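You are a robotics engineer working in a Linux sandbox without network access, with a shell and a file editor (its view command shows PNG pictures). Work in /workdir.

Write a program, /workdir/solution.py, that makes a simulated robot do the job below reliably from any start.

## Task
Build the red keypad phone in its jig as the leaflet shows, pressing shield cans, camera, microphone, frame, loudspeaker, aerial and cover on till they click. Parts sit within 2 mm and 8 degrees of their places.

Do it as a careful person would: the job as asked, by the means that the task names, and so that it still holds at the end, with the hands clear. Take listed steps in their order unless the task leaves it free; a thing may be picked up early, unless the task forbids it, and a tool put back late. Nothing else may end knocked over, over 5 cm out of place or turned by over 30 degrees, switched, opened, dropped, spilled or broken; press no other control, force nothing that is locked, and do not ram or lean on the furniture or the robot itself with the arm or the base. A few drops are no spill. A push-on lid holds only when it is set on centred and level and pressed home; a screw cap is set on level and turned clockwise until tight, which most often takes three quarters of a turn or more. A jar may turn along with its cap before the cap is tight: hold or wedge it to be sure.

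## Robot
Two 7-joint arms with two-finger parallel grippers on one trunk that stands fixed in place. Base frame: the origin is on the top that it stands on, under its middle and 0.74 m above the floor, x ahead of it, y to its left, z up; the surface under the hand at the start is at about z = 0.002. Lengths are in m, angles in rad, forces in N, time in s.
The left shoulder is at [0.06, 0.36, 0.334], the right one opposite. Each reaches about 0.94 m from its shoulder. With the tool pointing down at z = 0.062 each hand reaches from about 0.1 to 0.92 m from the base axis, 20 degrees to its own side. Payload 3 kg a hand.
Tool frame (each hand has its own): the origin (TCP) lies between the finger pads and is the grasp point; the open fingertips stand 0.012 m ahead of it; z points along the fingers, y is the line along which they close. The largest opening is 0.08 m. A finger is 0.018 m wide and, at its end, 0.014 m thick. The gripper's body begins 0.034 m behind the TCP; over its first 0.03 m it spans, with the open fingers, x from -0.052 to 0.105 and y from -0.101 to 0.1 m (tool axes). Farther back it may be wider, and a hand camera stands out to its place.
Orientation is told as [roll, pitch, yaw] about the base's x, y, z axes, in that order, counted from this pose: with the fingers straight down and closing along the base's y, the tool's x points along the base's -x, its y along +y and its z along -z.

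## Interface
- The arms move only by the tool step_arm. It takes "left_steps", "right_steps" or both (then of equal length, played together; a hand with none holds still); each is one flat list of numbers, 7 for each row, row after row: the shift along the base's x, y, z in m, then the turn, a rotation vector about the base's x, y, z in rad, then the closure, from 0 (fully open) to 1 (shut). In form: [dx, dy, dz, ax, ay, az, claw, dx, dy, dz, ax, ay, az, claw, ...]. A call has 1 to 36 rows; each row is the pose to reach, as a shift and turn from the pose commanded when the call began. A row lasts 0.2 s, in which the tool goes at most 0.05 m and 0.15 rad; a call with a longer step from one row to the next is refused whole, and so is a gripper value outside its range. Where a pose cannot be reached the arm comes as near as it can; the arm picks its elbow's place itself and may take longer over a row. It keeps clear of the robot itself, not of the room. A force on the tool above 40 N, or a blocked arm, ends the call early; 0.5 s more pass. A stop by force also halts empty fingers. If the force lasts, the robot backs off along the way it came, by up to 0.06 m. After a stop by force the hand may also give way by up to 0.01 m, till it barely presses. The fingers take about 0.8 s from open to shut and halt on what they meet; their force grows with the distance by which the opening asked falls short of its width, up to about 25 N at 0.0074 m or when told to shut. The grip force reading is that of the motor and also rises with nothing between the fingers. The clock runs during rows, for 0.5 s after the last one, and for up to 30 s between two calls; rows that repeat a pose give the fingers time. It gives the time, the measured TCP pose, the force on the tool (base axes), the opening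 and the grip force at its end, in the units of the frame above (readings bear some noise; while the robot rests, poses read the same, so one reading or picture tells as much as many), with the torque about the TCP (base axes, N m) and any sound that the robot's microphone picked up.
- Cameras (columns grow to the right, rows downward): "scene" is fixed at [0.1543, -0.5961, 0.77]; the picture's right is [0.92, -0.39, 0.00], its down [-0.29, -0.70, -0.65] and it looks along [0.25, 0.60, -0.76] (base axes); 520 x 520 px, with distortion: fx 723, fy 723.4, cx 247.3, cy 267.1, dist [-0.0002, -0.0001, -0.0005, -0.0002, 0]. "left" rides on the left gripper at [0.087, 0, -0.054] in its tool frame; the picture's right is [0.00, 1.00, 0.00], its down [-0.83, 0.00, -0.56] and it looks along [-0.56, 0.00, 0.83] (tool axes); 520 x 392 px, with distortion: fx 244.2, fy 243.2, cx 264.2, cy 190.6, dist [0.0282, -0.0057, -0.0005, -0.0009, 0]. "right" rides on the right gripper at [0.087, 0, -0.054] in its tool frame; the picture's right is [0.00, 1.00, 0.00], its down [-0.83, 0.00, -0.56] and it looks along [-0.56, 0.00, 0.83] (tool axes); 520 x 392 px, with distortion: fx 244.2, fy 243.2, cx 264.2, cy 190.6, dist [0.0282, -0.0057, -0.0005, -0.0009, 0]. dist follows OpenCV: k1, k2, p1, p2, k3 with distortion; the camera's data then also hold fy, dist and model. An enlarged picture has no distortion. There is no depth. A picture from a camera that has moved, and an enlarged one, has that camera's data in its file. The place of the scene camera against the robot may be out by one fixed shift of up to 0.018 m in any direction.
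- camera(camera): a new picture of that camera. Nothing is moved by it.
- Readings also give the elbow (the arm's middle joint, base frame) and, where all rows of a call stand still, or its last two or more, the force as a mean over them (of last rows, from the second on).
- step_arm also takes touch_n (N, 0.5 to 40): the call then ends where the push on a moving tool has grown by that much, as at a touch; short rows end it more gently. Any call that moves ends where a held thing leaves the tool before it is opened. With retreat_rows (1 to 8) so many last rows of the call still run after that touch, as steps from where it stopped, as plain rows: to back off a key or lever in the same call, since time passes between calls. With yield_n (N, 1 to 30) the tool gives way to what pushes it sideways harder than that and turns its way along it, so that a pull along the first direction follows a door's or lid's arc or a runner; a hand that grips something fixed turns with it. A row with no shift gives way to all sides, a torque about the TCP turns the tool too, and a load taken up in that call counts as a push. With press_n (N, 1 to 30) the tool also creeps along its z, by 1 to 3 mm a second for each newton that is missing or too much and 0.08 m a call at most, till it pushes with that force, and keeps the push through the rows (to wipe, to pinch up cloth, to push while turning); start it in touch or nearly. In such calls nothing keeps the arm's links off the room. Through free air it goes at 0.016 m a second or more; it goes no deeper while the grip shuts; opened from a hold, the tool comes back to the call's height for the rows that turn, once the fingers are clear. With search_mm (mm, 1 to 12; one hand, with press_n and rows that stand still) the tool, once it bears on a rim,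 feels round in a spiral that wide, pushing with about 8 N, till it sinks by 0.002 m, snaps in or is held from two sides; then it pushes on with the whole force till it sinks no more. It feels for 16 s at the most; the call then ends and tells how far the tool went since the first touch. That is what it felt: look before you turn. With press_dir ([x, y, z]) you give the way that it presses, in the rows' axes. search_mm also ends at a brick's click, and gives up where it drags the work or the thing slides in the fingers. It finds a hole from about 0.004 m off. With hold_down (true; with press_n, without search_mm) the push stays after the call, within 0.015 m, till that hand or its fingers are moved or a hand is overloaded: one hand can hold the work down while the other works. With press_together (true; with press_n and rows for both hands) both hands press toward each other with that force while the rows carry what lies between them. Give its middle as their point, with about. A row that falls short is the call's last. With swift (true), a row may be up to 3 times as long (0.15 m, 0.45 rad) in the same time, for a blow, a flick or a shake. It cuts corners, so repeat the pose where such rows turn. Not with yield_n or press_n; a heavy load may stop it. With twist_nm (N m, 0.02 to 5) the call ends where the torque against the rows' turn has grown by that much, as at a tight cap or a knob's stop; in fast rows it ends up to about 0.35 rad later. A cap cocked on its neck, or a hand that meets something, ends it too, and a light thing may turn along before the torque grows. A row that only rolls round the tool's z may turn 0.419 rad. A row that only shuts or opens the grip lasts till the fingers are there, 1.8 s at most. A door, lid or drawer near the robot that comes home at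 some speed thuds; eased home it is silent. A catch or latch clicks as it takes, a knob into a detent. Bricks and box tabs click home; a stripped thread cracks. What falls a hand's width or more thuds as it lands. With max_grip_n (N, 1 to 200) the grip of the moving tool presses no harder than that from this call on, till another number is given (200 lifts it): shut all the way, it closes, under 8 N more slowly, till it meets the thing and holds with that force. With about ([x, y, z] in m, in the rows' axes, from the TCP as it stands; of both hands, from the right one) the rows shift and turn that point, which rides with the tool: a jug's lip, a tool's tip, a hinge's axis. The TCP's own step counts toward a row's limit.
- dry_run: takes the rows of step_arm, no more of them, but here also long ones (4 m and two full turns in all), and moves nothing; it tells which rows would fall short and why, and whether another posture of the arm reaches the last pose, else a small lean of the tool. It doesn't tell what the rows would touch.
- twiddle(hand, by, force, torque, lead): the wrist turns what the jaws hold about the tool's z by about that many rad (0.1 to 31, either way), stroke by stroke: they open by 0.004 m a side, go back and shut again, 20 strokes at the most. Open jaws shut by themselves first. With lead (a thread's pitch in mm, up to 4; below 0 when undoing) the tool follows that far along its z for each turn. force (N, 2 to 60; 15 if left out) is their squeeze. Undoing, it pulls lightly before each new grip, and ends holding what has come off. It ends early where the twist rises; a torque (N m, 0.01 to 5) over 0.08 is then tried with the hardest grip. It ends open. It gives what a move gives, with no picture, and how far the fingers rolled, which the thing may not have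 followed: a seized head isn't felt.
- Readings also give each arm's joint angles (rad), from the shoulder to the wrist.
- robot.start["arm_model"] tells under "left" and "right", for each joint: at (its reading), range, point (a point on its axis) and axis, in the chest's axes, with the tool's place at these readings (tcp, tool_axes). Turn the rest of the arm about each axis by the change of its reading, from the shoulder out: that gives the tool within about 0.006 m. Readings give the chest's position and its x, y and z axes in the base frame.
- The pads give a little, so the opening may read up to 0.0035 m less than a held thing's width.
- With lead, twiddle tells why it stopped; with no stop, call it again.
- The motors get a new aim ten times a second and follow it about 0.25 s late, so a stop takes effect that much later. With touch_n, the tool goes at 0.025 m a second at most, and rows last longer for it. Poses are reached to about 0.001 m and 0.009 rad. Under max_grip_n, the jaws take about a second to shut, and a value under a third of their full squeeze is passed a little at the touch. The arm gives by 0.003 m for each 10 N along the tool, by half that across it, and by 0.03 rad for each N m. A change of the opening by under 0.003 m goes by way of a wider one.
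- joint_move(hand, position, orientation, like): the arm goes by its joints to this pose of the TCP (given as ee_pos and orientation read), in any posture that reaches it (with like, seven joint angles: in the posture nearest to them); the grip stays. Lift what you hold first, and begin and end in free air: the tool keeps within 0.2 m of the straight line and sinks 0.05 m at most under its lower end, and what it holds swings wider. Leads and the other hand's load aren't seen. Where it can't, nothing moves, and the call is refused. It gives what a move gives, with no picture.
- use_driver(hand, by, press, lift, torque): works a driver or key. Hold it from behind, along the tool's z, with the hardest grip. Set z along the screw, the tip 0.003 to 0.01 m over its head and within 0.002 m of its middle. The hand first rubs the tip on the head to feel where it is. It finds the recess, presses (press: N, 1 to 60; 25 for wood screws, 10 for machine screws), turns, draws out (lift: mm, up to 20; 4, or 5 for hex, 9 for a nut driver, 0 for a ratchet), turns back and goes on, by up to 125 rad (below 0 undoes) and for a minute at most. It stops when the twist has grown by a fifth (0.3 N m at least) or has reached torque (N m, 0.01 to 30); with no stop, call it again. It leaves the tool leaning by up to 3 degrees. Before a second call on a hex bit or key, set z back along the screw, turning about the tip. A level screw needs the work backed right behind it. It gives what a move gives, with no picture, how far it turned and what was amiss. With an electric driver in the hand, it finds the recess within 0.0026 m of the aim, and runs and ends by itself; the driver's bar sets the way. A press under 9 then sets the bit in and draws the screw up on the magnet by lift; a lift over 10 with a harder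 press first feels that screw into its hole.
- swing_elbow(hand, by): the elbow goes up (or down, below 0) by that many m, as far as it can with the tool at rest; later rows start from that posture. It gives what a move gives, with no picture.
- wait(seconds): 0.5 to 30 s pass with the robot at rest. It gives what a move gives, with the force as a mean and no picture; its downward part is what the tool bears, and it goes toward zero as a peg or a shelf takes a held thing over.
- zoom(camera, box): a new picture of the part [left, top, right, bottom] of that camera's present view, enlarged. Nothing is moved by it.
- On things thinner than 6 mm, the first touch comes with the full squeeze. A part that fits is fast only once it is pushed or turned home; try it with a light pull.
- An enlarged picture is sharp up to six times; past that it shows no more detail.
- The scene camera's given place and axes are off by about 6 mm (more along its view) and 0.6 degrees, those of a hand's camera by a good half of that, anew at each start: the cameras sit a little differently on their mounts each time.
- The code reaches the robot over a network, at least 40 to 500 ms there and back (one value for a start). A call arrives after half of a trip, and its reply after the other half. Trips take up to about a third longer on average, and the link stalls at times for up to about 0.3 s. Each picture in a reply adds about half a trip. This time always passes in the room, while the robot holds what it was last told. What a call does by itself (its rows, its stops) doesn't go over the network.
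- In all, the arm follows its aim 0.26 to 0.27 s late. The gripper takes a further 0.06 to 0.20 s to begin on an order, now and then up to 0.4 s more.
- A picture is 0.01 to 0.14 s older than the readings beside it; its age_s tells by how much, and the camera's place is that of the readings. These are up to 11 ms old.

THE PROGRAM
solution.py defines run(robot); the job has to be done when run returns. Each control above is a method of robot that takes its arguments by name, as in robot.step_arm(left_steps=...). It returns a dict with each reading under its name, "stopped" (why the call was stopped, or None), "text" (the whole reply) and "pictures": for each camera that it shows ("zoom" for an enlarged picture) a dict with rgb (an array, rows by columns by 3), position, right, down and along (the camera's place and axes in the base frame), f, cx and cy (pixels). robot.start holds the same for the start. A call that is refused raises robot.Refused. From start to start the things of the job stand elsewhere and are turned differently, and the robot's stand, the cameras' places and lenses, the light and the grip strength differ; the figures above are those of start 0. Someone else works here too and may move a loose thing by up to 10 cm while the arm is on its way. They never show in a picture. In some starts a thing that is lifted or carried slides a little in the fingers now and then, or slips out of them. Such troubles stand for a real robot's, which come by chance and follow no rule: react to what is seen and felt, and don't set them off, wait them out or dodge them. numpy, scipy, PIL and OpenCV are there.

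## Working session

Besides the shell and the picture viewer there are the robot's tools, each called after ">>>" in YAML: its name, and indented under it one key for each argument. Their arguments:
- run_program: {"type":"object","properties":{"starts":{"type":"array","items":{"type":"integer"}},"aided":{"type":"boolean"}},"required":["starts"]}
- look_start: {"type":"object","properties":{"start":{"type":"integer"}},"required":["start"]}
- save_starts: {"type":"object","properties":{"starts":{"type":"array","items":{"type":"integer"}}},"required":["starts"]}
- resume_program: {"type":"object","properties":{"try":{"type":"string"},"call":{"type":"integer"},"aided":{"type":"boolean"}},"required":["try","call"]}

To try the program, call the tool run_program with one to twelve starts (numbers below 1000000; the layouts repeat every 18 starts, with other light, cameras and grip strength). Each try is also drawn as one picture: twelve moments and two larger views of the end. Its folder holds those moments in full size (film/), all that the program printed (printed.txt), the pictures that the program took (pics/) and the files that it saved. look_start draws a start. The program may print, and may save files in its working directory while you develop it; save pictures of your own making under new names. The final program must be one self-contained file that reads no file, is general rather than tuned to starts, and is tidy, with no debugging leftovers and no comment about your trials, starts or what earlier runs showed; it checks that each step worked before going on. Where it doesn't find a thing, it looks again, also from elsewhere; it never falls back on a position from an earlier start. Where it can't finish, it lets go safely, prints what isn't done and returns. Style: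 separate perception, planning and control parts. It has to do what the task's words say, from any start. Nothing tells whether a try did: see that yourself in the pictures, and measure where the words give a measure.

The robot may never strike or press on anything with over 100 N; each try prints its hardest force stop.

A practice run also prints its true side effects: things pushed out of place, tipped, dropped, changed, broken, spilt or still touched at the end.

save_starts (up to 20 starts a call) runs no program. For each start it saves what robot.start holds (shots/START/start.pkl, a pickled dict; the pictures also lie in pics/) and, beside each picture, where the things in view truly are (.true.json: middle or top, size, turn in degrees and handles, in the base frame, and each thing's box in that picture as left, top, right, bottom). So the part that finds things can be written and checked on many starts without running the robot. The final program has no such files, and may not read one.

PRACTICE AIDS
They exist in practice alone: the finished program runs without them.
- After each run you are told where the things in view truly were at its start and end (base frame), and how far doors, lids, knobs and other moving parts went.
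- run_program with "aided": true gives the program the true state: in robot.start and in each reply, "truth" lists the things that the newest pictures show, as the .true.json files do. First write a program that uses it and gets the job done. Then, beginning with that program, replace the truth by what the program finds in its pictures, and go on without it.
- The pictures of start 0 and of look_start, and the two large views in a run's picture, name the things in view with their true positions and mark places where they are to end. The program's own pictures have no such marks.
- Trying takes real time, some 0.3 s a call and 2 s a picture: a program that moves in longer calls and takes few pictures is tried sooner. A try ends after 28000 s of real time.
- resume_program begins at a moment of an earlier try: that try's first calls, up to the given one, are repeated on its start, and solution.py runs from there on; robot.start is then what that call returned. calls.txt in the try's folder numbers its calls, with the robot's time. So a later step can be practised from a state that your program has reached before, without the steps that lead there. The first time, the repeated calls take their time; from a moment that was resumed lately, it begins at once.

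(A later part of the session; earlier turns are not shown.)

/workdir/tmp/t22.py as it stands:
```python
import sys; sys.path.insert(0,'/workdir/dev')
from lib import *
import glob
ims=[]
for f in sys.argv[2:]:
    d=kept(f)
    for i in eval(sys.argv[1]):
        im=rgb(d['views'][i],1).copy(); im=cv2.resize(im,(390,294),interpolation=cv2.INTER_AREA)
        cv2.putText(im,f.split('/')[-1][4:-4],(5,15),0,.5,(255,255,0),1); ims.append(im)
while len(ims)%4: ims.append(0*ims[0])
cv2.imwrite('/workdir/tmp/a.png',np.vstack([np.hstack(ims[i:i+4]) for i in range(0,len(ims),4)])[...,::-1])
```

```bash
cd /workdir; for k in 0 5 9 13 17 11; do echo "#### $k"; grep -E "^==|LANDED|OUTCOME|TIPPED|RECOVER|^[a-z]" runs/062_start$k/printed.txt | grep -v "^calibrated\|^refused\|^Not fitted\|solution.py" | cut -c1-150; done
```

```text
#### 0
== microphone real 132
   TIPPED by 118 375.00 155.00 2.00 yaw 178.7 tilt 0.0
   LANDED true [344 180   6] yaw 69.0 tilt 90
  RECOVER microphone call 179
the microphone is not in the fingers
  RECOVER microphone call 207
the microphone is not in the fingers
  RECOVER microphone call 226
the microphone is not in the fingers
  RECOVER microphone call 244
the microphone is not in the fingers
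  OUTCOME microphone face_up False true [344 180   6] yaw 69.0 tilt 90
== small shield can real 402
   TIPPED by 110 465.00 -205.00 2.00 yaw -0.9 tilt 0.0
   LANDED true [ 438 -204    3] yaw -2.0 tilt 0
  RECOVER small shield can call 316
  OUTCOME small shield can face_up True true [ 438 -204    3] yaw -2.0 tilt 0
== keypad real 501
clock 569.5
#### 5
== earphone jack real 145
   TIPPED by 119 375.00 170.00 2.00 yaw -177.9 tilt 0.0
   LANDED true [371 149   5] yaw 165.0 tilt 0
  RECOVER earphone jack call 168
  OUTCOME earphone jack face_up True true [371 149   5] yaw 165.0 tilt 0
== SIM card real 246
   TIPPED by 103 360.00 200.00 2.00 yaw -87.7 tilt 0.0
   LANDED true [364 173   2] yaw -73.0 tilt 0
  RECOVER SIM card call 222
  OUTCOME SIM card face_up True true [364 173   2] yaw -73.0 tilt 0
== circuit board real 327
the right hand does not get there
   TIPPED by 102 540.00 320.00 2.00 yaw -79.7 tilt 0.0
   LANDED true [542 321   4] yaw -81.0 tilt 180
  RECOVER circuit board call 382
   TIPPED by 102 555.00 320.00 2.00 yaw -81.2 tilt 0.0
  RECOVER circuit board call 413
  OUTCOME circuit board face_up True true [560 322   4] yaw 97.0 tilt 0
clock 639.3
#### 9
== loudspeaker real 149
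   TIPPED by 112 345.00 -100.00 2.00 yaw 35.8 tilt 0.0
   LANDED true [ 368 -132    5] yaw 36.0 tilt 0
  RECOVER loudspeaker call 160
  OUTCOME loudspeaker face_up True true [ 368 -132    5] yaw 36.0 tilt 0
== torch real 250
the torch has moved
   TIPPED by 119 600.00 260.00 2.00 yaw -142.2 tilt 0.0
   LANDED true [578 278   5] yaw -159.0 tilt 0
  RECOVER torch call 250
no hand gets to a place to look from
  OUTCOME torch face_up True true [578 278   5] yaw -159.0 tilt 0
== back cover real 476
stopped (left hand): the force on the tool passed its limit at 40 N (the readings are from after the stop); the commanded pose is now the measured one
stopped (right hand): the force on the tool passed its limit at 40 N (the readings are from after the stop); the commanded pose is now the measured on
stopped (right hand): the force on the tool passed its limit at 40 N (the readings are from after the stop); the commanded pose is now the measured on
clock 544.5
#### 13
== camera real 155
   TIPPED by 119 375.00 155.00 2.00 yaw 88.7 tilt 0.0
   LANDED true [371 150   6] yaw -80.0 tilt 90
  RECOVER camera call 167
stopped (left hand): the held thing left the tool; the commanded pose is now the measured one
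  RECOVER camera call 185
   TIPPED by 112 345.00 110.00 2.00 yaw -99.2 tilt 0.0
  RECOVER camera call 221
  OUTCOME camera face_up True true [310  83   5] yaw -42.0 tilt 0
== aerial real 386
   TIPPED by 106 420.00 -205.00 2.00 yaw 88.5 tilt 0.0
   LANDED true [ 419 -228   22] yaw 89.0 tilt 90
  RECOVER aerial call 297
there is no way to grip the aerial
  RECOVER aerial call 335
there is no way to grip the aerial
  RECOVER aerial call 351
there is no way to grip the aerial
  RECOVER aerial call 358
there is no way to grip the aerial
  OUTCOME aerial face_up False true [ 419 -228   22] yaw 89.0 tilt 90
== battery real 630
   TIPPED by 109 570.00 290.00 2.00 yaw 180.0 tilt 0.0
   LANDED true [556 290   6] yaw 0.0 tilt 180
  RECOVER battery call 454
   TIPPED by 109 615.00 320.00 2.00 yaw -180.0 tilt 0.0
  RECOVER battery call 505
  OUTCOME battery face_up True true [598 322   6] yaw 10.0 tilt 0
clock 818.1
#### 17
== earpiece real 132
   TIPPED by 119 390.00 215.00 2.00 yaw -174.9 tilt 0.0
   LANDED true [390 239   4] yaw 111.0 tilt 180
  RECOVER earpiece call 160
  RECOVER earpiece call 183
the earpiece has moved
  RECOVER earpiece call 218
the earpiece is not in the fingers
  RECOVER earpiece call 244
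  OUTCOME earpiece face_up False true [473 200   4] yaw 111.0 tilt 180
== large shield can real 422
   TIPPED by 107 495.00 215.00 2.00 yaw 34.9 tilt 0.0
   LANDED true [490 223   3] yaw -144.0 tilt 180
  RECOVER large shield can call 323
the left hand does not get there
  RECOVER large shield can call 349
   TIPPED by 106 450.00 245.00 2.00 yaw -143.5 tilt 0.0
  RECOVER large shield can call 386
  OUTCOME large shield can face_up True true [447 243   3] yaw -144.0 tilt 0
== display real 569
   TIPPED by 98 645.00 290.00 2.00 yaw 3.9 tilt 0.0
   LANDED true [640 290   4] yaw -176.0 tilt 180
  RECOVER display call 435
   TIPPED by 104 645.00 290.00 2.00 yaw -176.2 tilt 0.0
  RECOVER display call 477
  OUTCOME display face_up True true [640 289   4] yaw -176.0 tilt 0
clock 727.3
#### 11
== vibration motor real 158
the right hand does not get there
the vibration motor cannot be pinned down
the vibration motor cannot be pinned down
== inner frame real 955
   TIPPED by 103 450.00 110.00 2.00 yaw -172.1 tilt 0.0
   LANDED true [450 107   5] yaw -173.0 tilt 180
  RECOVER inner frame call 951
   TIPPED by 103 450.00 125.00 2.00 yaw -173.2 tilt 0.0
  RECOVER inner frame call 1004
  OUTCOME inner frame face_up True true [450 124   5] yaw 7.0 tilt 0
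== front shell real 1070
the left hand does not get there
   TIPPED by 103 420.00 305.00 2.00 yaw 167.6 tilt 0.0
   LANDED true [432 303   6] yaw 177.0 tilt 180
  RECOVER front shell call 1139
   TIPPED by 103 435.00 305.00 2.00 yaw -3.8 tilt 0.0
  RECOVER front shell call 1185
  OUTCOME front shell face_up True true [437 313   6] yaw 176.0 tilt 0
clock 1406.5
```

```bash
cd /workdir && sed -n '/== microphone/,/== small/p' runs/062_start0/printed.txt | cut -c1-170 | head -70; echo; sed -n '/== earpiece/,/== large/p' runs/062_start17/printed.txt | cut -c1-170 | sed -n '10,70p'
```

```text
== microphone real 132
  plan microphone 283.72 -56.67 13.10 yaw -91.2 tilt 0.0 aside ('left', 0, 'cost 11.7 open 12 turn 0', '-0.00 -0.07 14.40 yaw -90.0 tilt 29.0')
   steep 0.85 0.34 0.20 -0.00 yaw -1.0 tilt 0.0
   found guise 1 284.01 -57.06 13.06 yaw -91.5 tilt 3.7 sup 0.93 like 0.98 | true [284 -57  14] yaw -91.0 tilt 0
  plan microphone 283.93 -57.13 13.10 yaw -91.3 tilt 0.0 aside ('left', 0, 'cost 11.7 open 12 turn 0', '-0.00 -0.07 14.40 yaw -90.0 tilt 29.0')
   before grip [ 0.13 -0.65  0.08] sup 0.84 F 0.7
   held [-0.01  0.37  0.7 ] [ 0.14 -3.63  1.98] sup 0.84 w 6.60
    low None floor 39
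    low 10 floor 39
   held [ 0.   -0.04 -0.05] [ 0.01 -0.12  0.08] sup 0.84 w 6.60
   release at [ 0.32  3.53 70.57] F 0.0
   TIPPED by 118 375.00 155.00 2.00 yaw 178.7 tilt 0.0
   LANDED true [344 180   6] yaw 69.0 tilt 90
  RECOVER microphone call 179
  plan microphone 375.00 155.00 2.00 yaw 178.7 tilt 0.0 direct ('left', 0, 'cost 2.5 open 12 turn 0', '0.00 5.00 12.60 yaw 90.0 tilt 0.0')
   steep 0.00 -1.18 2.96 0.00 yaw -11.9 tilt 0.0
  plan microphone 347.17 178.46 13.10 yaw 159.6 tilt 0.0 direct ('left', 0, 'cost 0.8 open 12 turn 0', '0.00 5.00 12.30 yaw 90.0 tilt 0.0')
   steep 0.68 5.48 -0.75 0.00 yaw 0.2 tilt 0.0
    guise 0 0.06 sup 0.63 like 0.53 marks 0.52 E 0.08 344.97 179.00 7.58 yaw 138.4 tilt 89.1 
    guise 1 0.24 sup 0.64 like 0.92 marks 0.35 E 0.25 345.28 182.28 8.04 yaw 168.8 tilt 71.6 
    guise 2 0.67 sup 0.72 like 0.95 marks 0.35 E 0.47 344.46 180.49 1.47 yaw 160.6 tilt 1.9 
   found guise 2 344.46 180.49 1.47 yaw 160.6 tilt 1.9 sup 0.72 like 0.95 | true [344 180   6] yaw 69.0 tilt 90
  plan microphone 344.04 180.27 2.00 yaw 162.2 tilt 0.0 aside ('left', 1, 'cost 19.3 open 7 turn 0', '1.79 0.00 15.04 yaw 0.0 tilt 22.0')
   before grip [0.31 0.08 0.02] sup 0.71 F 0.1
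the microphone is not in the fingers
  RECOVER microphone call 207
  plan microphone 344.04 180.27 2.00 yaw 162.2 tilt 0.0 aside ('left', 1, 'cost 22.1 open 7 turn 0', '-1.79 0.00 15.04 yaw 180.0 tilt 22.0')
   steep 0.64 -0.35 -0.51 0.00 yaw -2.0 tilt 0.0
    guise 0 0.06 sup 0.68 like 0.49 marks 0.42 E 0.07 344.67 179.46 5.39 yaw 149.3 tilt 89.4 
    guise 1 0.22 sup 0.65 like 0.88 marks 0.35 E 0.23 346.07 182.35 4.47 yaw 167.6 tilt 72.2 
    guise 2 0.64 sup 0.70 like 0.93 marks 0.35 E 0.44 344.29 180.63 3.81 yaw 159.5 tilt 6.7 
   found guise 2 344.29 180.63 3.81 yaw 159.5 tilt 6.7 sup 0.70 like 0.93 | true [344 180   6] yaw 69.0 tilt 90
  plan microphone 344.23 180.70 3.41 yaw 159.8 tilt 0.0 aside ('left', 1, 'cost 22.4 open 7 turn 0', '-1.79 0.00 14.29 yaw 180.0 tilt 22.0')
   before grip [ 0.15 -0.07 -0.01] sup 0.42 F -0.3
the microphone is not in the fingers
  RECOVER microphone call 226
  plan microphone 344.23 180.70 3.41 yaw 159.8 tilt 0.0 aside ('left', 1, 'cost 22.8 open 7 turn 0', '1.47 0.00 12.93 yaw 0.0 tilt 8.0')
   steep 0.62 -1.18 0.28 -0.00 yaw -2.7 tilt 0.0
    guise 0 0.01 sup 0.62 like 0.53 marks 0.39 E 0.03 341.77 185.06 -0.76 yaw 159.3 tilt 90.5 sunk
    guise 1 0.23 sup 0.69 like 0.84 marks 0.35 E 0.24 341.79 185.27 -0.87 yaw 160.7 tilt 90.1 sunk
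    guise 2 0.62 sup 0.80 like 0.98 marks 0.35 E 0.52 345.00 181.02 1.83 yaw 158.8 tilt 7.4 
   found guise 2 345.00 181.02 1.83 yaw 158.8 tilt 7.4 sup 0.80 like 0.98 | true [344 180   6] yaw 69.0 tilt 90
  plan microphone 344.58 180.11 2.00 yaw 161.1 tilt 0.0 aside ('left', 1, 'cost 23.0 open 7 turn 0', '1.47 0.00 13.72 yaw 0.0 tilt 8.0')
   before grip [-0.4   0.24 -0.02] sup 0.72 F 0.4
the microphone is not in the fingers
  RECOVER microphone call 244
  plan microphone 344.58 180.11 2.00 yaw 161.1 tilt 0.0 aside ('left', 1, 'cost 23.3 open 7 turn 0', '1.79 0.00 15.04 yaw 0.0 tilt 22.0')
   steep 0.52 0.58 0.17 -0.00 yaw -0.4 tilt 0.0
    guise 0 0.01 sup 0.67 like 0.46 marks 0.49 E 0.03 348.53 182.12 10.58 yaw 160.5 tilt 89.9 
    guise 1 0.19 sup 0.65 like 0.76 marks 0.35 E 0.18 345.72 182.00 4.96 yaw 141.5 tilt 69.5 
    guise 2 0.52 sup 0.72 like 0.98 marks 0.35 E 0.43 343.52 179.96 1.38 yaw 160.3 tilt 3.0 
   found guise 2 343.52 179.96 1.38 yaw 160.3 tilt 3.0 sup 0.72 like 0.98 | true [344 180   6] yaw 69.0 tilt 90
  plan microphone 344.30 180.28 2.00 yaw 160.0 tilt 0.0 aside ('left', 1, 'cost 23.2 open 7 turn 0', '1.79 0.00 15.04 yaw 0.0 tilt 22.0')
   before grip [-0.13 -0.13 -0.04] sup 0.70 F 0.2
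the microphone is not in the fingers
  OUTCOME microphone face_up False true [344 180   6] yaw 69.0 tilt 90
== small shield can real 402

solution.py:2271: UserWarning: Gimbal lock detected. Setting third angle to zero since it is not possible to uniquely determine all angles.
  arrived = self.follow(goal, T)
solution.py:2229: UserWarning: Gimbal lock detected. Setting third angle to zero since it is not possible to uniquely determine all angles.
  if not self.reach(T):
   held [ 0.03 -0.03 -0.05] [-0.77 -0.84  0.56] sup 0.83 w 14.10
   release at [ 0.26  4.8  71.21] F -0.5
   TIPPED by 119 390.00 215.00 2.00 yaw -174.9 tilt 0.0
   LANDED true [390 239   4] yaw 111.0 tilt 180
  RECOVER earpiece call 160
  plan earpiece 390.00 215.00 2.00 yaw -174.9 tilt 0.0 direct ('left', 0, 'cost 0.5 open 20 turn 0', '0.00 -4.80 12.90 yaw 90.0 tilt 0.0')
   steep 0.00 3.87 2.13 -0.00 yaw -0.3 tilt 0.0
  plan earpiece 402.84 112.81 13.10 yaw 97.8 tilt 0.0 direct ('left', 0, 'cost 0.3 open 20 turn 0', '0.00 -4.80 12.90 yaw -90.0 tilt 0.0')
   steep 0.57 -9.60 1.03 -0.00 yaw -0.1 tilt 0.0
   neighbour inner frame 0.53 0.16 0.51 -0.00 yaw -0.2 tilt 0.0
    guise 0 0.07 sup 0.49 like 0.56 marks 0.32 E 0.06 410.09 108.35 22.66 yaw 179.9 tilt 67.7 
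    guise 1 0.31 sup 0.80 like 0.93 marks 0.35 E 0.35 402.70 102.99 6.25 yaw 98.2 tilt 82.0 
    guise 2 0.57 sup 0.86 like 0.67 marks 0.35 E 0.37 405.75 103.76 3.27 yaw 97.8 tilt 16.7 sunk
   found guise 1 402.70 102.99 6.25 yaw 98.2 tilt 82.0 sup 0.80 like 0.93 | true [473 200   4] yaw 111.0 tilt 180
  plan earpiece 402.70 102.99 6.25 yaw 98.2 tilt 82.0 aside None
  slide to 390.82 101.28 6.25 yaw 98.2 tilt 0.0
    touch z 8.60 F 2.9
    drag z 8.40 F 2.6
  RECOVER earpiece call 183
  plan earpiece 390.82 101.28 6.25 yaw 98.2 tilt 0.0 aside ('left', 0, 'cost 11.4 open 20 turn 0', '0.00 0.07 14.40 yaw 90.0 tilt 29.0')
   steep 0.39 -17.77 -11.21 -0.00 yaw -0.1 tilt 0.0
   neighbour inner frame 0.37 -2.23 -0.94 0.00 yaw 0.3 tilt 0.0
    guise 0 0.00 sup 0.68 like 0.78 marks 0.10 E 0.01 404.82 85.52 1.46 yaw 98.3 tilt 30.4 sunk
    guise 1 0.18 sup 0.87 like 0.96 marks 0.35 E 0.30 408.78 71.94 0.85 yaw 97.0 tilt 54.3 sunk
    guise 2 0.46 sup 0.73 like 0.62 marks 0.35 E 0.26 407.91 70.77 2.68 yaw 98.2 tilt 7.5 sunk
   found guise 0 404.82 85.52 1.46 yaw 98.3 tilt 30.4 sup 0.68 like 0.78 | true [473 200   4] yaw 111.0 tilt 180
  plan earpiece 390.82 101.28 6.25 yaw 98.2 tilt 0.0 aside ('left', 0, 'cost 11.7 open 20 turn 0', '0.00 0.07 14.40 yaw 90.0 tilt 29.0')
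   steep 0.49 1.41 -10.79 -0.00 yaw -0.3 tilt 0.0
   neighbour inner frame 0.46 -0.05 -0.11 0.00 yaw -0.1 tilt 0.0
    guise 0 0.06 sup 0.37 like 0.51 marks 0.32 E 0.04 408.10 110.04 7.14 yaw 9.5 tilt 5.2 
    guise 1 0.31 sup 0.49 like 0.99 marks 0.35 E 0.23 407.31 117.23 9.28 yaw -17.9 tilt 52.7 
    guise 2 0.51 sup 0.82 like 0.78 marks 0.35 E 0.39 403.56 94.50 0.29 yaw 98.0 tilt 4.1 sunk
   found guise 1 407.31 117.23 9.28 yaw -17.9 tilt 52.7 sup 0.49 like 0.99 | true [473 200   4] yaw 111.0 tilt 180
  plan earpiece 390.82 101.28 6.25 yaw 98.2 tilt 0.0 aside ('left', 0, 'cost 11.7 open 20 turn 0', '0.00 0.07 14.40 yaw 90.0 tilt 29.0')
   steep 0.53 -0.19 -10.72 -0.00 yaw -0.3 tilt 0.0
   neighbour inner frame 0.57 0.43 0.38 -0.00 yaw 0.1 tilt 0.0
    guise 0 0.06 sup 0.44 like 0.49 marks 0.38 E 0.05 409.95 107.36 10.43 yaw 4.5 tilt 39.8 
    guise 1 0.31 sup 0.48 like 0.98 marks 0.35 E 0.22 399.47 103.49 8.23 yaw 101.1 tilt 64.5 
    guise 2 0.57 sup 0.80 like 0.90 marks 0.35 E 0.47 402.17 103.98 -1.58 yaw 97.9 tilt 1.9 sunk
   found guise 1 399.47 103.49 8.23 yaw 101.1 tilt 64.5 sup 0.48 like 0.98 | true [473 200   4] yaw 111.0 tilt 180
  plan earpiece 399.47 103.49 8.23 yaw 101.1 tilt 64.5 aside ('left', 0, 'cost 9.4 open 21 turn 0', '0.42 10.21 10.26 yaw 88.7 tilt 64.5')
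   before grip [-0.45  0.98 -0.01] sup 0.34 F -0.5
the earpiece has moved
  RECOVER earpiece call 218
  plan earpiece 399.47 103.49 8.23 yaw 101.1 tilt 64.5 aside ('left', 0, 'cost 13.4 open 21 turn 0', '0.42 10.21 10.26 yaw 88.7 tilt 64.5')
   steep 0.44 0.23 -1.36 2.81 yaw -3.1 tilt 64.5
   neighbour inner frame 0.41 -0.18 -0.34 0.00 yaw -0.1 tilt 0.0
    guise 0 0.05 sup 0.46 like 0.98 marks 0.39 E 0.09 407.40 109.29 0.41 yaw 7.9 tilt 29.3 sunk
    guise 1 0.29 sup 0.50 like 0.98 marks 0.35 E 0.22 402.94 118.09 3.54 yaw 100.4 tilt 1.9 sunk
    guise 2 0.43 sup 0.73 like 0.89 marks 0.35 E 0.36 403.81 104.29 0.17 yaw 91.7 tilt 16.7 sunk
   found guise 0 407.40 109.29 0.41 yaw 7.9 tilt 29.3 sup 0.46 like 0.98 | true [473 200   4] yaw 111.0 tilt 180
  plan earpiece 399.47 103.49 8.23 yaw 101.1 tilt 64.5 aside ('left', 0, 'cost 13.4 open 21 turn 0', '0.42 10.21 10.26 yaw 88.7 tilt 64.5')
   steep 0.53 0.86 -0.92 1.78 yaw -3.2 tilt 64.5
   neighbour inner frame 0.47 -0.24 -0.23 0.00 yaw 0.0 tilt 0.0
    guise 0 0.06 sup 0.55 like 0.33 marks 0.40 E 0.04 408.03 111.26 3.60 yaw 9.3 tilt 37.8 sunk
    guise 1 0.31 sup 0.50 like 0.99 marks 0.35 E 0.23 407.43 119.02 11.84 yaw 10.6 tilt 53.4 
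    guise 2 0.52 sup 0.85 like 0.84 marks 0.35 E 0.44 400.58 103.29 2.58 yaw 97.7 tilt 9.1 
```

```bash
cd /workdir && cat src/g_hand.py
```

```text
# ======================================================================================
# Control
# ======================================================================================

SIDES = ("left", "right")
MOST_ROWS = 36
BLOCKED = 6.0  # newtons against the fingers where they should be free


class Trouble(Exception):
    """A step did not work; the job looks again and tries anew."""


class Refusal(Trouble):
    """The robot has not carried out a call."""


class Link:
    """Makes the calls to the robot, and keeps the latest readings and what was heard and felt."""

    def __init__(self, robot):
        self.robot, self.reply, self.sounds = robot, robot.start, set()
        self.knocks = []  # where the hands were when a call was stopped by force

    def call(self, control, **arguments):
        try:
            reply = getattr(self.robot, control)(**arguments)
        except self.robot.Refused as refusal:
            raise Refusal(f"{control} was refused: {refusal}") from None
        self.sounds.update(sound.strip() for sound in (reply.get("heard") or "").split(","))
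        if "clock" in reply and "left_ee_pos" in reply:
            self.reply = reply
            if "passed its limit" in (reply.get("stopped") or ""):
                self.knocks += [1000 * np.array(reply[f"{side}_ee_pos"]) for side in SIDES]
        return reply

    def has_heard(self, sound):
        """Whether the sound has come since this was last asked."""
        heard = sound in self.sounds
        self.sounds.discard(sound)
        return heard

    def has_knocked(self, point, radius):
        """Whether a hand has knocked against something near the point since this was last asked."""
        knocks, self.knocks = self.knocks, []
        return any(np.linalg.norm(spot - point) < radius for spot in knocks)


class Hand:
    """One arm with its gripper and camera."""

    def __init__(self, side, link, room):
        self.side, self.link = side, link
        chest = np.eye(4)
        chest[:3, :3] = Rotation.from_matrix(np.array(link.reply["chest axes"]).T).as_matrix()
        chest[:3, 3] = 1000 * np.array(link.reply["chest position"])
        scene_camera = 1000 * np.array(link.reply["pictures"]["scene"]["position"])
        self.planner = Planner(Kinematics(link.reply["arm_model"][side], chest), room, chest[:3, 3], scene_camera)
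        self.eye = Eye()
        self.asked_opening = FULL_OPENING
        self.reluctance = 0.0  # to use this hand rather than the other
        self.swaying = False

    def reading(self, name):
        return np.array(self.link.reply[f"{self.side}_{name}"])

    @property
    def joints(self):
        return self.reading("joint angles")

    @property
    def tool(self):
        turn = Rotation.from_euler("xyz", self.reading("orientation")).as_rotvec()
        return pose(1000 * self.reading("ee_pos"), turn) @ FINGERS_DOWN

    @property
    def yaw(self):
        return yaw_of(self.tool @ FINGERS_DOWN)

    @property
    def opening(self):
        return 1000 * float(self.reading("width"))

    @property
    def push(self):
        return float(self.reading("contact_force")[2])

    def rows(self, shifts, openings=None, yaws=0.0, **options):
        """Runs rows of shifts and turns from the present pose. Tells why it stopped, if it did."""
        openings = np.broadcast_to(self.asked_opening if openings is None else openings, len(shifts))
        turns = np.outer(np.broadcast_to(yaws, len(shifts)), UP)
        rows = np.c_[np.array(shifts) / 1000, turns, np.clip(1 - openings / FULL_OPENING, 0, 1)]
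        self.asked_opening = openings[-1]
        return self.link.call("step_arm", **{f"{self.side}_steps": rows.ravel().tolist()}, **options)["stopped"]

    def shift(self, shift, pace=45.0, **options):
        """Moves in a straight line, by about the pace in each row."""
        count = min(int(np.linalg.norm(shift) / pace) + 1, MOST_ROWS)
        return self.rows(np.arange(1, count + 1)[:, None] / count * np.array(shift), **options)

    def set_opening(self, opening, rows=1):
        if abs(opening - self.asked_opening) > 0.5:
            self.rows(np.zeros((rows, 3)), np.linspace(self.opening, min(opening, FULL_OPENING), rows + 1)[1:])

    def move_joints(self, T, like):
        """One even turn of the joints. False if the robot refuses it."""
        orientation = Rotation.from_matrix((T @ FINGERS_DOWN)[:3, :3]).as_euler("xyz")
        try:
            reply = self.link.call("joint_move", hand=self.side, position=(T[:3, 3] / 1000).tolist(),
                                   orientation=orientation.tolist(), like=np.array(like).tolist())
        except Refusal:
            log("refused")
            return False
        if reply["stopped"]:
            raise Trouble(reply["stopped"])
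        return True

    def reach(self, T):
        """A short move that keeps the arm's posture. Tells whether the hand has got there."""
        self.swaying = False
        if self.move_joints(T, self.joints):
            return True
        stopped = self.shift(T[:3, 3] - self.tool[:3, 3], pace=5)
        if stopped:
            raise Trouble(stopped)
        return np.linalg.norm(T[:3, 3] - self.tool[:3, 3]) < 2.5

    def move_near(self, T):
        if not self.reach(T):
            self.give_up(T)

    def give_up(self, *poses):
        self.planner.missed += poses
        raise Trouble(f"the {self.side} hand does not get there")

    def rise(self):
        """Goes up to the height for travel. Close to the arm's base, that may only be reached farther out."""
        T, outward = at_height(self.tool, self.planner.floor), unit(from_base([self], self.tool))
        if self.tool[2, 3] < T[2, 3] - 1.5 and not any(self.reach(shifted(T, out * outward)) for out in (0, 15, 35)):
            self.give_up(T)

    def open_up(self):
        """Opens the fingers out of the camera's way, where they have room."""
        self.rise()
        self.set_opening(FULL_OPENING)

    def follow(self, goal, T=None, splits=3):
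        """Turns the joints evenly to the goal, where the tool is at T. What is refused whole is tried in halves."""
        if self.move_joints(self.planner.kinematics.forward(goal)[2][0] if T is None else T, goal):
            return True
        if not splits:
            self.planner.shun(goal)
        return splits and self.follow((self.joints + goal) / 2, None, splits - 1) and self.follow(goal, T, splits - 1)

    def go(self, *poses, then=()):
        """Travels to the first pose, in a posture from which the others can be reached."""
        if np.abs(poses[0] - self.tool)[:3, :3].max() < 0.1 and np.linalg.norm(poses[0][:3, 3] - self.tool[:3, 3]) < 2:
            return
        self.rise()
        self.swaying = True
        for _ in range(4):
            way = self.planner.way_to(self.joints, poses, then)
            if way is None and not self.back_out(poses):
                break
            if way and all(self.travel(q, poses[0] if q is way[-1] else None) for q in way):
                return
        self.give_up(*poses)

    def travel(self, goal, T):
        before = self.joints
        arrived = self.follow(goal, T)
        if np.abs(self.joints - before).max() > 0.05:
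            self.planner.visited = [before, *self.planner.visited[:30]]
        return arrived

    def back_out(self, poses):
        """Where no way leads on to poses that can be reached, an empty hand goes a step back along the way it came."""
        planner = self.planner
        if len(planner.load) or not planner.visited or np.isinf(planner.effort(poses)):
            return False
        log("   back out")
        return self.follow(planner.visited.pop(0))

    def settle(self, T, sideways, upward):
        """Comes down to a near pose, anew until the arm lands within the tolerances. False if it meets something."""
        for attempt in range(7):
            self.move_near(raised(T, 2.5))
            if self.push < BLOCKED:
                self.move_near(T)
            if self.push >= BLOCKED:
                return False
            within = np.array([sideways, sideways, upward]) + 0.03 * attempt
            if np.all(np.abs(self.tool - T)[:3, 3] < within + 0.2) and np.all(np.abs(self.steady_tool() - T)[:3, 3] < within):
                return True
        if np.abs(self.tool - T)[:3, 3].max() > 1.3:
            self.give_up(T)
        return True

    def steady_tool(self):
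        return self.zoom(PICTURE / 2, 6).tool

    def holds(self, width, squeeze):
        return width - squeeze + 0.7 < self.opening < width + 2.5 and self.reading("grasp_force") > 1.5

    def let_go(self):
        """Whatever went before: sets down what the fingers hold, and rises."""
        if len(self.planner.load) and self.reading("grasp_force") > 1.5:
            self.shift((0, 0, TIP - self.tool[2, 3]), pace=4, touch_n=3)
        self.planner.carry()
        if self.tool[2, 3] < TRAVEL_HEIGHT - 6:
            self.set_opening(min(self.opening + 4, FULL_OPENING))
            self.shift((0, 0, TRAVEL_HEIGHT - self.tool[2, 3]), pace=10)

    def press(self, most):
        """Presses down in small steps until the force is reached or a click is heard. Tells whether one was."""
        self.link.call("wait", seconds=0.5)
        idle = self.push
        for _ in range(20):
            self.rows([(0, 0, -0.45), (0, 0, -0.9), (0, 0, -0.9), (0, 0, -0.9)])
            log("    press z %.2f F %.1f" % (self.tool[2, 3] - TIP, self.push - idle))
            if self.link.has_heard("snap"):
                return True
            if self.push - idle > most - 2:
                break
        return False

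    def touch_down(self, force):
        """Sinks till the fingertips bear on what lies under them."""
        self.rows(np.zeros((8, 3)), press_n=force, press_dir=[0, 0, -1])
        log("    touch z %.2f F %.1f" % (self.tool[2, 3] - TIP, self.push))

    def drag(self, shift, turn=0.0, wiggle=0.0):
        """Bears lightly on what lies under the fingers, moves and turns with it, and lifts off."""
        self.touch_down(2)
        shares, angles = np.r_[np.linspace(0, 1, 22), np.ones(MOST_ROWS - 22)], np.linspace(0, 2 * np.pi, 10)
        shifts = np.outer(shares, shift)
        shifts[22:32, :2] += wiggle * np.c_[np.cos(angles), np.sin(angles)]
        self.rows(shifts, yaws=turn * shares**1.5, press_n=2, press_dir=[0, 0, -1])
        log("    drag z %.2f F %.1f" % (self.tool[2, 3] - TIP, self.push))
        self.shift((0, 0, 8), pace=4)

    def zoom(self, middle, power):
        if self.swaying:
            self.link.call("wait", seconds=0.5)
            self.swaying = False
        half = PICTURE / 2 / power
        middle = np.clip(middle, half, PICTURE - half)
        box = np.clip(np.r_[middle - half, middle + half], 0, np.tile(PICTURE, 2))
        picture = self.link.call("zoom", camera=self.side, box=box.tolist())["pictures"]["zoom"]
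        if power == 1:
            self.eye.balance(picture["rgb"])
        return View(picture, self.eye, self.eye.tool_pose(picture, self.tool), self.opening)

    def look(self, point, radius):
        """A picture of a ball round the point."""
        local = apply(inverse(self.tool @ self.eye.mount), point)
        middle = PICTURE / 2 + NOMINAL_FOCAL * local[:2] / local[2]
        return self.zoom(middle, np.clip(PICTURE[1] / 2 * local[2] / NOMINAL_FOCAL / (radius + 0.03 * local[2]), 1.05, 6))

    def overview(self):
        """The whole picture, and four enlarged ones that cover the bench below."""
        return self.zoom(PICTURE / 2, 1), [self.zoom(np.array(middle), 2.6)
                                           for middle in itertools.product((166, 358), (76, 218))]


class Arms:
    """Both hands. One works while the other waits out of the way."""

    def __init__(self, link, room):
        self.hands = [Hand(side, link, room) for side in SIDES]
        self.unfit, self.parking, self.working = [], {}, None

    def other(self, hand):
        return self.hands[hand is self.hands[0]]

    def choose_parking(self, work):
        for hand in self.hands:
            hand.planner.other = NOBODY
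            self.parking[hand] = parking(hand, work)

    def free(self):
        """The hands, for planning as if each had the other one parked."""
        for hand in self.hands:
            other = self.other(hand)
            hand.planner.other = other.planner.body(self.parking[other][1])
        return self.hands

    def park(self, hand):
        other, T = self.other(hand), self.parking[hand][0]
        hand.planner.other = other.planner.body(other.joints)
        if np.linalg.norm(T[:3, 3] - hand.tool[:3, 3]) > 20:
            hand.go(T)

    def use(self, hand):
        other = self.other(hand)
        self.park(other)
        hand.planner.other = other.planner.body(other.joints)
        self.working = hand
        hand.reluctance, other.reluctance = 0.0, 1.5 + 20 * (other in self.unfit)
        return hand
```

```bash
cd /workdir && sed -n '/== vibration/,/== inner/p' runs/062_start11/printed.txt | cut -c1-170 | head -40; echo; sed -n '/== torch/,$p' runs/062_start9/printed.txt | cut -c1-170 | head -60; sed -n 285,296p runs/062_start9/calls.txt | cut -c1-250
```

```text
== vibration motor real 158
  plan vibration motor 240.31 -172.55 13.10 yaw -111.9 tilt 0.0 aside ('right', 0, 'cost 12.2 open 15 turn 0', '-0.00 -0.07 14.40 yaw -90.0 tilt 29.0')
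   steep 0.58 -0.00 0.03 -0.00 yaw 0.0 tilt 0.0
   found guise 1 240.95 -172.30 13.64 yaw -106.7 tilt 11.8 sup 0.66 like 0.97 | true [ 240 -172   15] yaw -112.0 tilt 0
  plan vibration motor 240.95 -172.30 13.64 yaw -111.9 tilt 11.8 aside ('right', 1, 'cost 10.7 open 15 turn 0', '0.07 0.00 14.40 yaw 0.0 tilt 29.0')
refused
refused
refused
refused
   before grip [-0.57  1.24 -0.09] sup 0.47 F -0.2
   held [-0.78 -0.93  1.42] [-0.26 -3.19 -0.15] sup 0.68 w 8.70
    low None floor 42
    low None floor 42
      stopped stopped (right hand): the arm was blocked (hand on something outside); the commanded pose is now the measured one at call 141 joint_move
   held [-0.8  -0.87  1.46] [ 0.08 -2.34  0.04] sup 0.73 w 8.70
the right hand does not get there
      stopped stopped in row 7 (right hand): the arm was blocked (hand on something outside); the commanded pose is now the measured one at call 144 step_arm
  plan vibration motor 402.65 -190.27 67.83 yaw 1.6 tilt 83.7 aside ('right', 1, 'cost 16.2 open 15 turn 0', '0.07 0.00 14.40 yaw 0.0 tilt 29.0')
   steep 0.00 0.00 -2.02 -0.20 yaw -0.0 tilt 0.0
  plan vibration motor 401.21 -249.14 13.10 yaw 1.6 tilt 0.0 aside ('left', 0, 'cost 12.5 open 15 turn 0', '-0.00 -0.07 14.40 yaw -90.0 tilt 29.0')
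   steep 0.11 2.06 0.82 -0.00 yaw -0.0 tilt 0.0
  plan vibration motor 230.84 -65.38 13.10 yaw 1.6 tilt 0.0 aside None
   steep 0.07 0.44 -2.35 0.00 yaw -0.0 tilt 0.0
  plan vibration motor 401.14 -249.16 13.10 yaw 1.6 tilt 0.0 aside ('left', 0, 'cost 12.5 open 15 turn 0', '-0.00 -0.07 14.40 yaw -90.0 tilt 29.0')
   steep 0.10 2.95 1.19 -0.00 yaw 0.0 tilt 0.0
  plan vibration motor 230.63 -65.52 13.10 yaw 1.6 tilt 0.0 aside None
   steep 0.07 0.01 -3.13 -0.00 yaw 0.0 tilt 0.0
  plan vibration motor 401.18 -249.14 13.10 yaw 1.6 tilt 0.0 aside ('left', 0, 'cost 12.5 open 15 turn 0', '-0.00 -0.07 14.40 yaw -90.0 tilt 29.0')
   steep 0.10 3.62 -0.37 0.00 yaw 0.0 tilt 0.0
  plan vibration motor 401.31 -249.06 13.10 yaw 1.6 tilt 0.0 aside ('left', 0, 'cost 12.5 open 15 turn 0', '-0.00 -0.07 14.40 yaw -90.0 tilt 29.0')
   steep 0.10 2.83 1.23 -0.00 yaw 0.0 tilt 0.0
  plan vibration motor 230.90 -65.46 13.10 yaw 1.6 tilt 0.0 aside None
   steep 0.07 -0.38 -3.03 -0.00 yaw -0.0 tilt 0.0
  plan vibration motor 401.24 -249.18 13.10 yaw 1.6 tilt 0.0 aside ('left', 0, 'cost 12.5 open 15 turn 0', '-0.00 -0.07 14.40 yaw -90.0 tilt 29.0')
   steep 0.10 3.66 0.09 -0.00 yaw -0.0 tilt 0.0
  plan vibration motor 230.84 -65.41 13.10 yaw 1.6 tilt 0.0 aside None
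   steep 0.07 0.84 -1.51 0.00 yaw -0.0 tilt 0.0
the vibration motor cannot be pinned down
  plan vibration motor 401.38 -249.04 13.10 yaw 1.6 tilt 0.0 aside ('left', 0, 'cost 12.5 open 15 turn 0', '-0.00 -0.07 14.40 yaw -90.0 tilt 29.0')
   steep 0.11 1.96 0.79 -0.00 yaw -0.0 tilt 0.0

== torch real 250
  plan torch 147.98 -129.36 13.10 yaw -54.2 tilt 0.0 aside ('left', 0, 'cost 19.0 open 15 turn 0', '-0.00 -0.07 14.40 yaw -90.0 tilt 29.0')
   steep 0.78 0.40 1.22 -0.00 yaw 0.2 tilt 0.0
   found guise 1 148.96 -129.01 12.57 yaw -54.2 tilt 0.7 sup 0.70 like 0.98 | true [ 149 -129   16] yaw -54.0 tilt 0
  plan torch 149.34 -128.28 13.10 yaw -52.0 tilt 0.0 aside ('left', 0, 'cost 15.0 open 15 turn 0', '-0.00 -0.07 14.40 yaw -90.0 tilt 29.0')
   before grip [ 0.56 -1.63 -0.01] sup 0.84 F -0.4
the torch has moved
  plan torch 149.34 -128.28 13.10 yaw -52.0 tilt 0.0 aside ('left', 0, 'cost 19.0 open 15 turn 0', '-0.00 -0.07 14.40 yaw -90.0 tilt 29.0')
   steep 0.76 0.26 -0.80 -0.00 yaw -1.9 tilt 0.0
   found guise 1 148.55 -129.02 12.46 yaw -54.2 tilt 1.1 sup 0.78 like 0.99 | true [ 149 -129   16] yaw -54.0 tilt 0
  plan torch 149.25 -128.50 13.10 yaw -52.2 tilt 0.0 aside ('left', 0, 'cost 19.0 open 15 turn 0', '-0.00 -0.07 14.40 yaw -90.0 tilt 29.0')
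   before grip [ 0.5  -1.08 -0.12] sup 0.81 F 0.3
   held [-0.17  0.12  0.26] [ 1.23  1.04 -0.66] sup 0.78 w 9.40
    low None floor 39
    low 9 floor 39
solution.py:2271: UserWarning: Gimbal lock detected. Setting third angle to zero since it is not possible to uniquely determine all angles.
  arrived = self.follow(goal, T)
solution.py:2229: UserWarning: Gimbal lock detected. Setting third angle to zero since it is not possible to uniquely determine all angles.
  if not self.reach(T):
   held [-0.07 -0.1  -0.13] [ 0.08 -0.14  0.02] sup 0.74 w 9.70
   release at [ 0.08  6.94 70.98] F -0.1
   TIPPED by 119 600.00 260.00 2.00 yaw -142.2 tilt 0.0
   LANDED true [578 278   5] yaw -159.0 tilt 0
  RECOVER torch call 250
  plan torch 600.00 260.00 2.00 yaw -142.2 tilt 0.0 direct ('left', 0, 'cost 0.4 open 15 turn 0', '0.00 0.00 15.10 yaw 90.0 tilt 0.0')
   steep 0.41 11.98 10.83 -0.00 yaw 9.5 tilt 0.0
    guise 0 0.13 sup 0.49 like 0.95 marks 0.00 E 0.08 605.54 249.35 11.23 yaw 47.6 tilt 20.5 
    guise 1 0.27 sup 0.60 like 0.97 marks 0.35 E 0.26 605.59 249.30 11.04 yaw 47.6 tilt 20.5 
    guise 2 0.39 sup 0.57 like 0.97 marks 0.35 E 0.30 593.53 249.29 17.48 yaw -133.9 tilt 15.6 
    guise 3 0.42 sup 0.50 like 0.98 marks 0.35 E 0.27 591.15 241.07 11.50 yaw -133.1 tilt 2.5 
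   found guise 2 593.53 249.29 17.48 yaw -133.9 tilt 15.6 sup 0.57 like 0.97 | true [578 278   5] yaw -159.0 tilt 0
  plan torch 600.00 260.00 2.00 yaw -142.2 tilt 0.0 direct ('left', 0, 'cost 0.4 open 15 turn 0', '0.00 0.00 15.10 yaw 90.0 tilt 0.0')
   steep 0.21 -0.50 10.03 -0.00 yaw -79.7 tilt 0.0
    guise 0 0.10 sup 0.42 like 0.81 marks 0.18 E 0.07 605.15 254.59 3.98 yaw 156.7 tilt 47.4 
    guise 1 0.21 sup 0.48 like 0.83 marks 0.35 E 0.16 603.80 255.05 5.13 yaw 156.2 tilt 47.4 
    guise 2 0.23 sup 0.48 like 0.83 marks 0.35 E 0.16 589.37 248.41 5.90 yaw -133.6 tilt 47.7 
    guise 3 0.22 sup 0.40 like 0.94 marks 0.35 E 0.15 596.11 246.09 10.92 yaw -133.0 tilt 4.1 
   found guise 2 589.37 248.41 5.90 yaw -133.6 tilt 47.7 sup 0.48 like 0.83 | true [578 278   5] yaw -159.0 tilt 0
no hand gets to a place to look from
  plan torch 573.53 277.24 13.10 yaw -158.9 tilt 0.0 direct ('left', 0, 'cost 0.2 open 15 turn 0', '0.00 0.00 15.10 yaw 90.0 tilt 0.0')
   steep 0.67 -6.77 1.14 -0.00 yaw -0.4 tilt 0.0
    guise 0 0.69 sup 0.77 like 1.00 marks 0.76 E 0.79 578.89 278.53 2.82 yaw -159.4 tilt 3.1 
    guise 1 0.63 sup 0.79 like 0.93 marks 0.35 E 0.49 579.19 278.55 2.93 yaw -159.6 tilt 2.7 
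    guise 2 0.39 sup 0.65 like 0.90 marks 0.35 E 0.31 577.24 279.62 -1.62 yaw -158.2 tilt 5.9 
    guise 3 0.37 sup 0.59 like 0.91 marks 0.35 E 0.28 579.05 276.95 -1.01 yaw -159.4 tilt 2.0 
   found guise 0 578.89 278.53 2.82 yaw -159.4 tilt 3.1 sup 0.77 like 1.00 | true [578 278   5] yaw -159.0 tilt 0
  plan torch 578.20 278.36 2.00 yaw -158.6 tilt 0.0 direct ('left', 0, 'cost 0.3 open 15 turn 0', '0.00 0.00 15.10 yaw 90.0 tilt 0.0')
  OUTCOME torch face_up True true [578 278   5] yaw -159.0 tilt 0
== back cover real 476
  plan back cover 473.22 -49.70 2.00 yaw 15.3 tilt 0.0 aside ('left', 0, 'cost 10.8 open 59 turn 0', '-0.00 -1.79 15.04 yaw -90.0 tilt 22.0')
   steep 0.17 -48.01 24.85 0.00 yaw -33.8 tilt 0.0
   neighbour inner frame 0.00 0.00 0.00 0.00 yaw 0.0 tilt 0.0
   found guise 1 421.10 -35.34 2.19 yaw -18.4 tilt 0.4 sup 0.87 like 0.96 | None
  plan back cover 420.99 -35.68 2.00 yaw -18.5 tilt 0.0 aside ('left', 0, 'cost 8.5 open 59 turn 0', '0.00 0.00 22.05 yaw -90.0 tilt 0.0')
      stopped stopped (left hand): the force on the tool passed its limit at 40 N (the readings are from after the stop); the commanded pose is now the measured one at ca
stopped (left hand): the force on the tool passed its limit at 40 N (the readings are from after the stop); the commanded pose is now the measured one
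  plan back cover 420.99 -35.68 2.00 yaw -18.5 tilt 0.0 aside ('right', 0, 'cost 10.0 open 59 turn 0', '0.00 0.00 22.05 yaw 90.0 tilt 0.0')
   steep 0.80 0.21 0.31 -0.00 yaw 0.2 tilt 0.0
   neighbour inner frame 0.52 1.59 1.47 -0.00 yaw 1.0 tilt 0.0
   found guise 1 421.30 -35.37 1.94 yaw -18.2 tilt 0.2 sup 0.90 like 0.99 | None
285 488.1 s wait
286 488.3 s zoom
287 488.7 s zoom
288 489.1 s zoom
289 490.7 s joint_move
290 491.9 s wait
291 492.2 s zoom
292 495.4 s joint_move
293 496.5 s step_arm
294 497.7 s joint_move
295 499.2 s step_arm
296 500.4 s step_arm
```

```bash
cd /workdir && ls runs/062_start9/ runs/062_start9/film | head -70; python tmp/t22.py "[0,1]" runs/062_start9/*found_back_cover* | tail -2
```

```text
runs/062_start9/:
001_calibration_right.pkl
002_calibration_left.pkl
003_found_loudspeaker.pkl
004_held_loudspeaker.pkl
005_held_loudspeaker.pkl
006_back_loudspeaker.pkl
007_steep_loudspeaker.pkl
008_found_loudspeaker.pkl
009_found_torch.pkl
010_moved_torch.pkl
011_found_torch.pkl
012_held_torch.pkl
013_held_torch.pkl
014_back_torch.pkl
015_found_torch.pkl
016_steep_torch.pkl
017_found_torch.pkl
018_found_torch.pkl
019_steep_back_cover.pkl
020_found_back_cover.pkl
021_found_back_cover.pkl
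022_found_back_cover.pkl
calls.txt
film
film.png
pics
printed.txt
solution.py
state_0160.pk
state_0250.pk

runs/062_start9/film:
00_0s.png
01_25s.png
02_45s.png
03_76s.png
04_102s.png
05_121s.png
06_178s.png
07_215s.png
08_271s.png
09_372s.png
10_448s.png
11_545s.png
```

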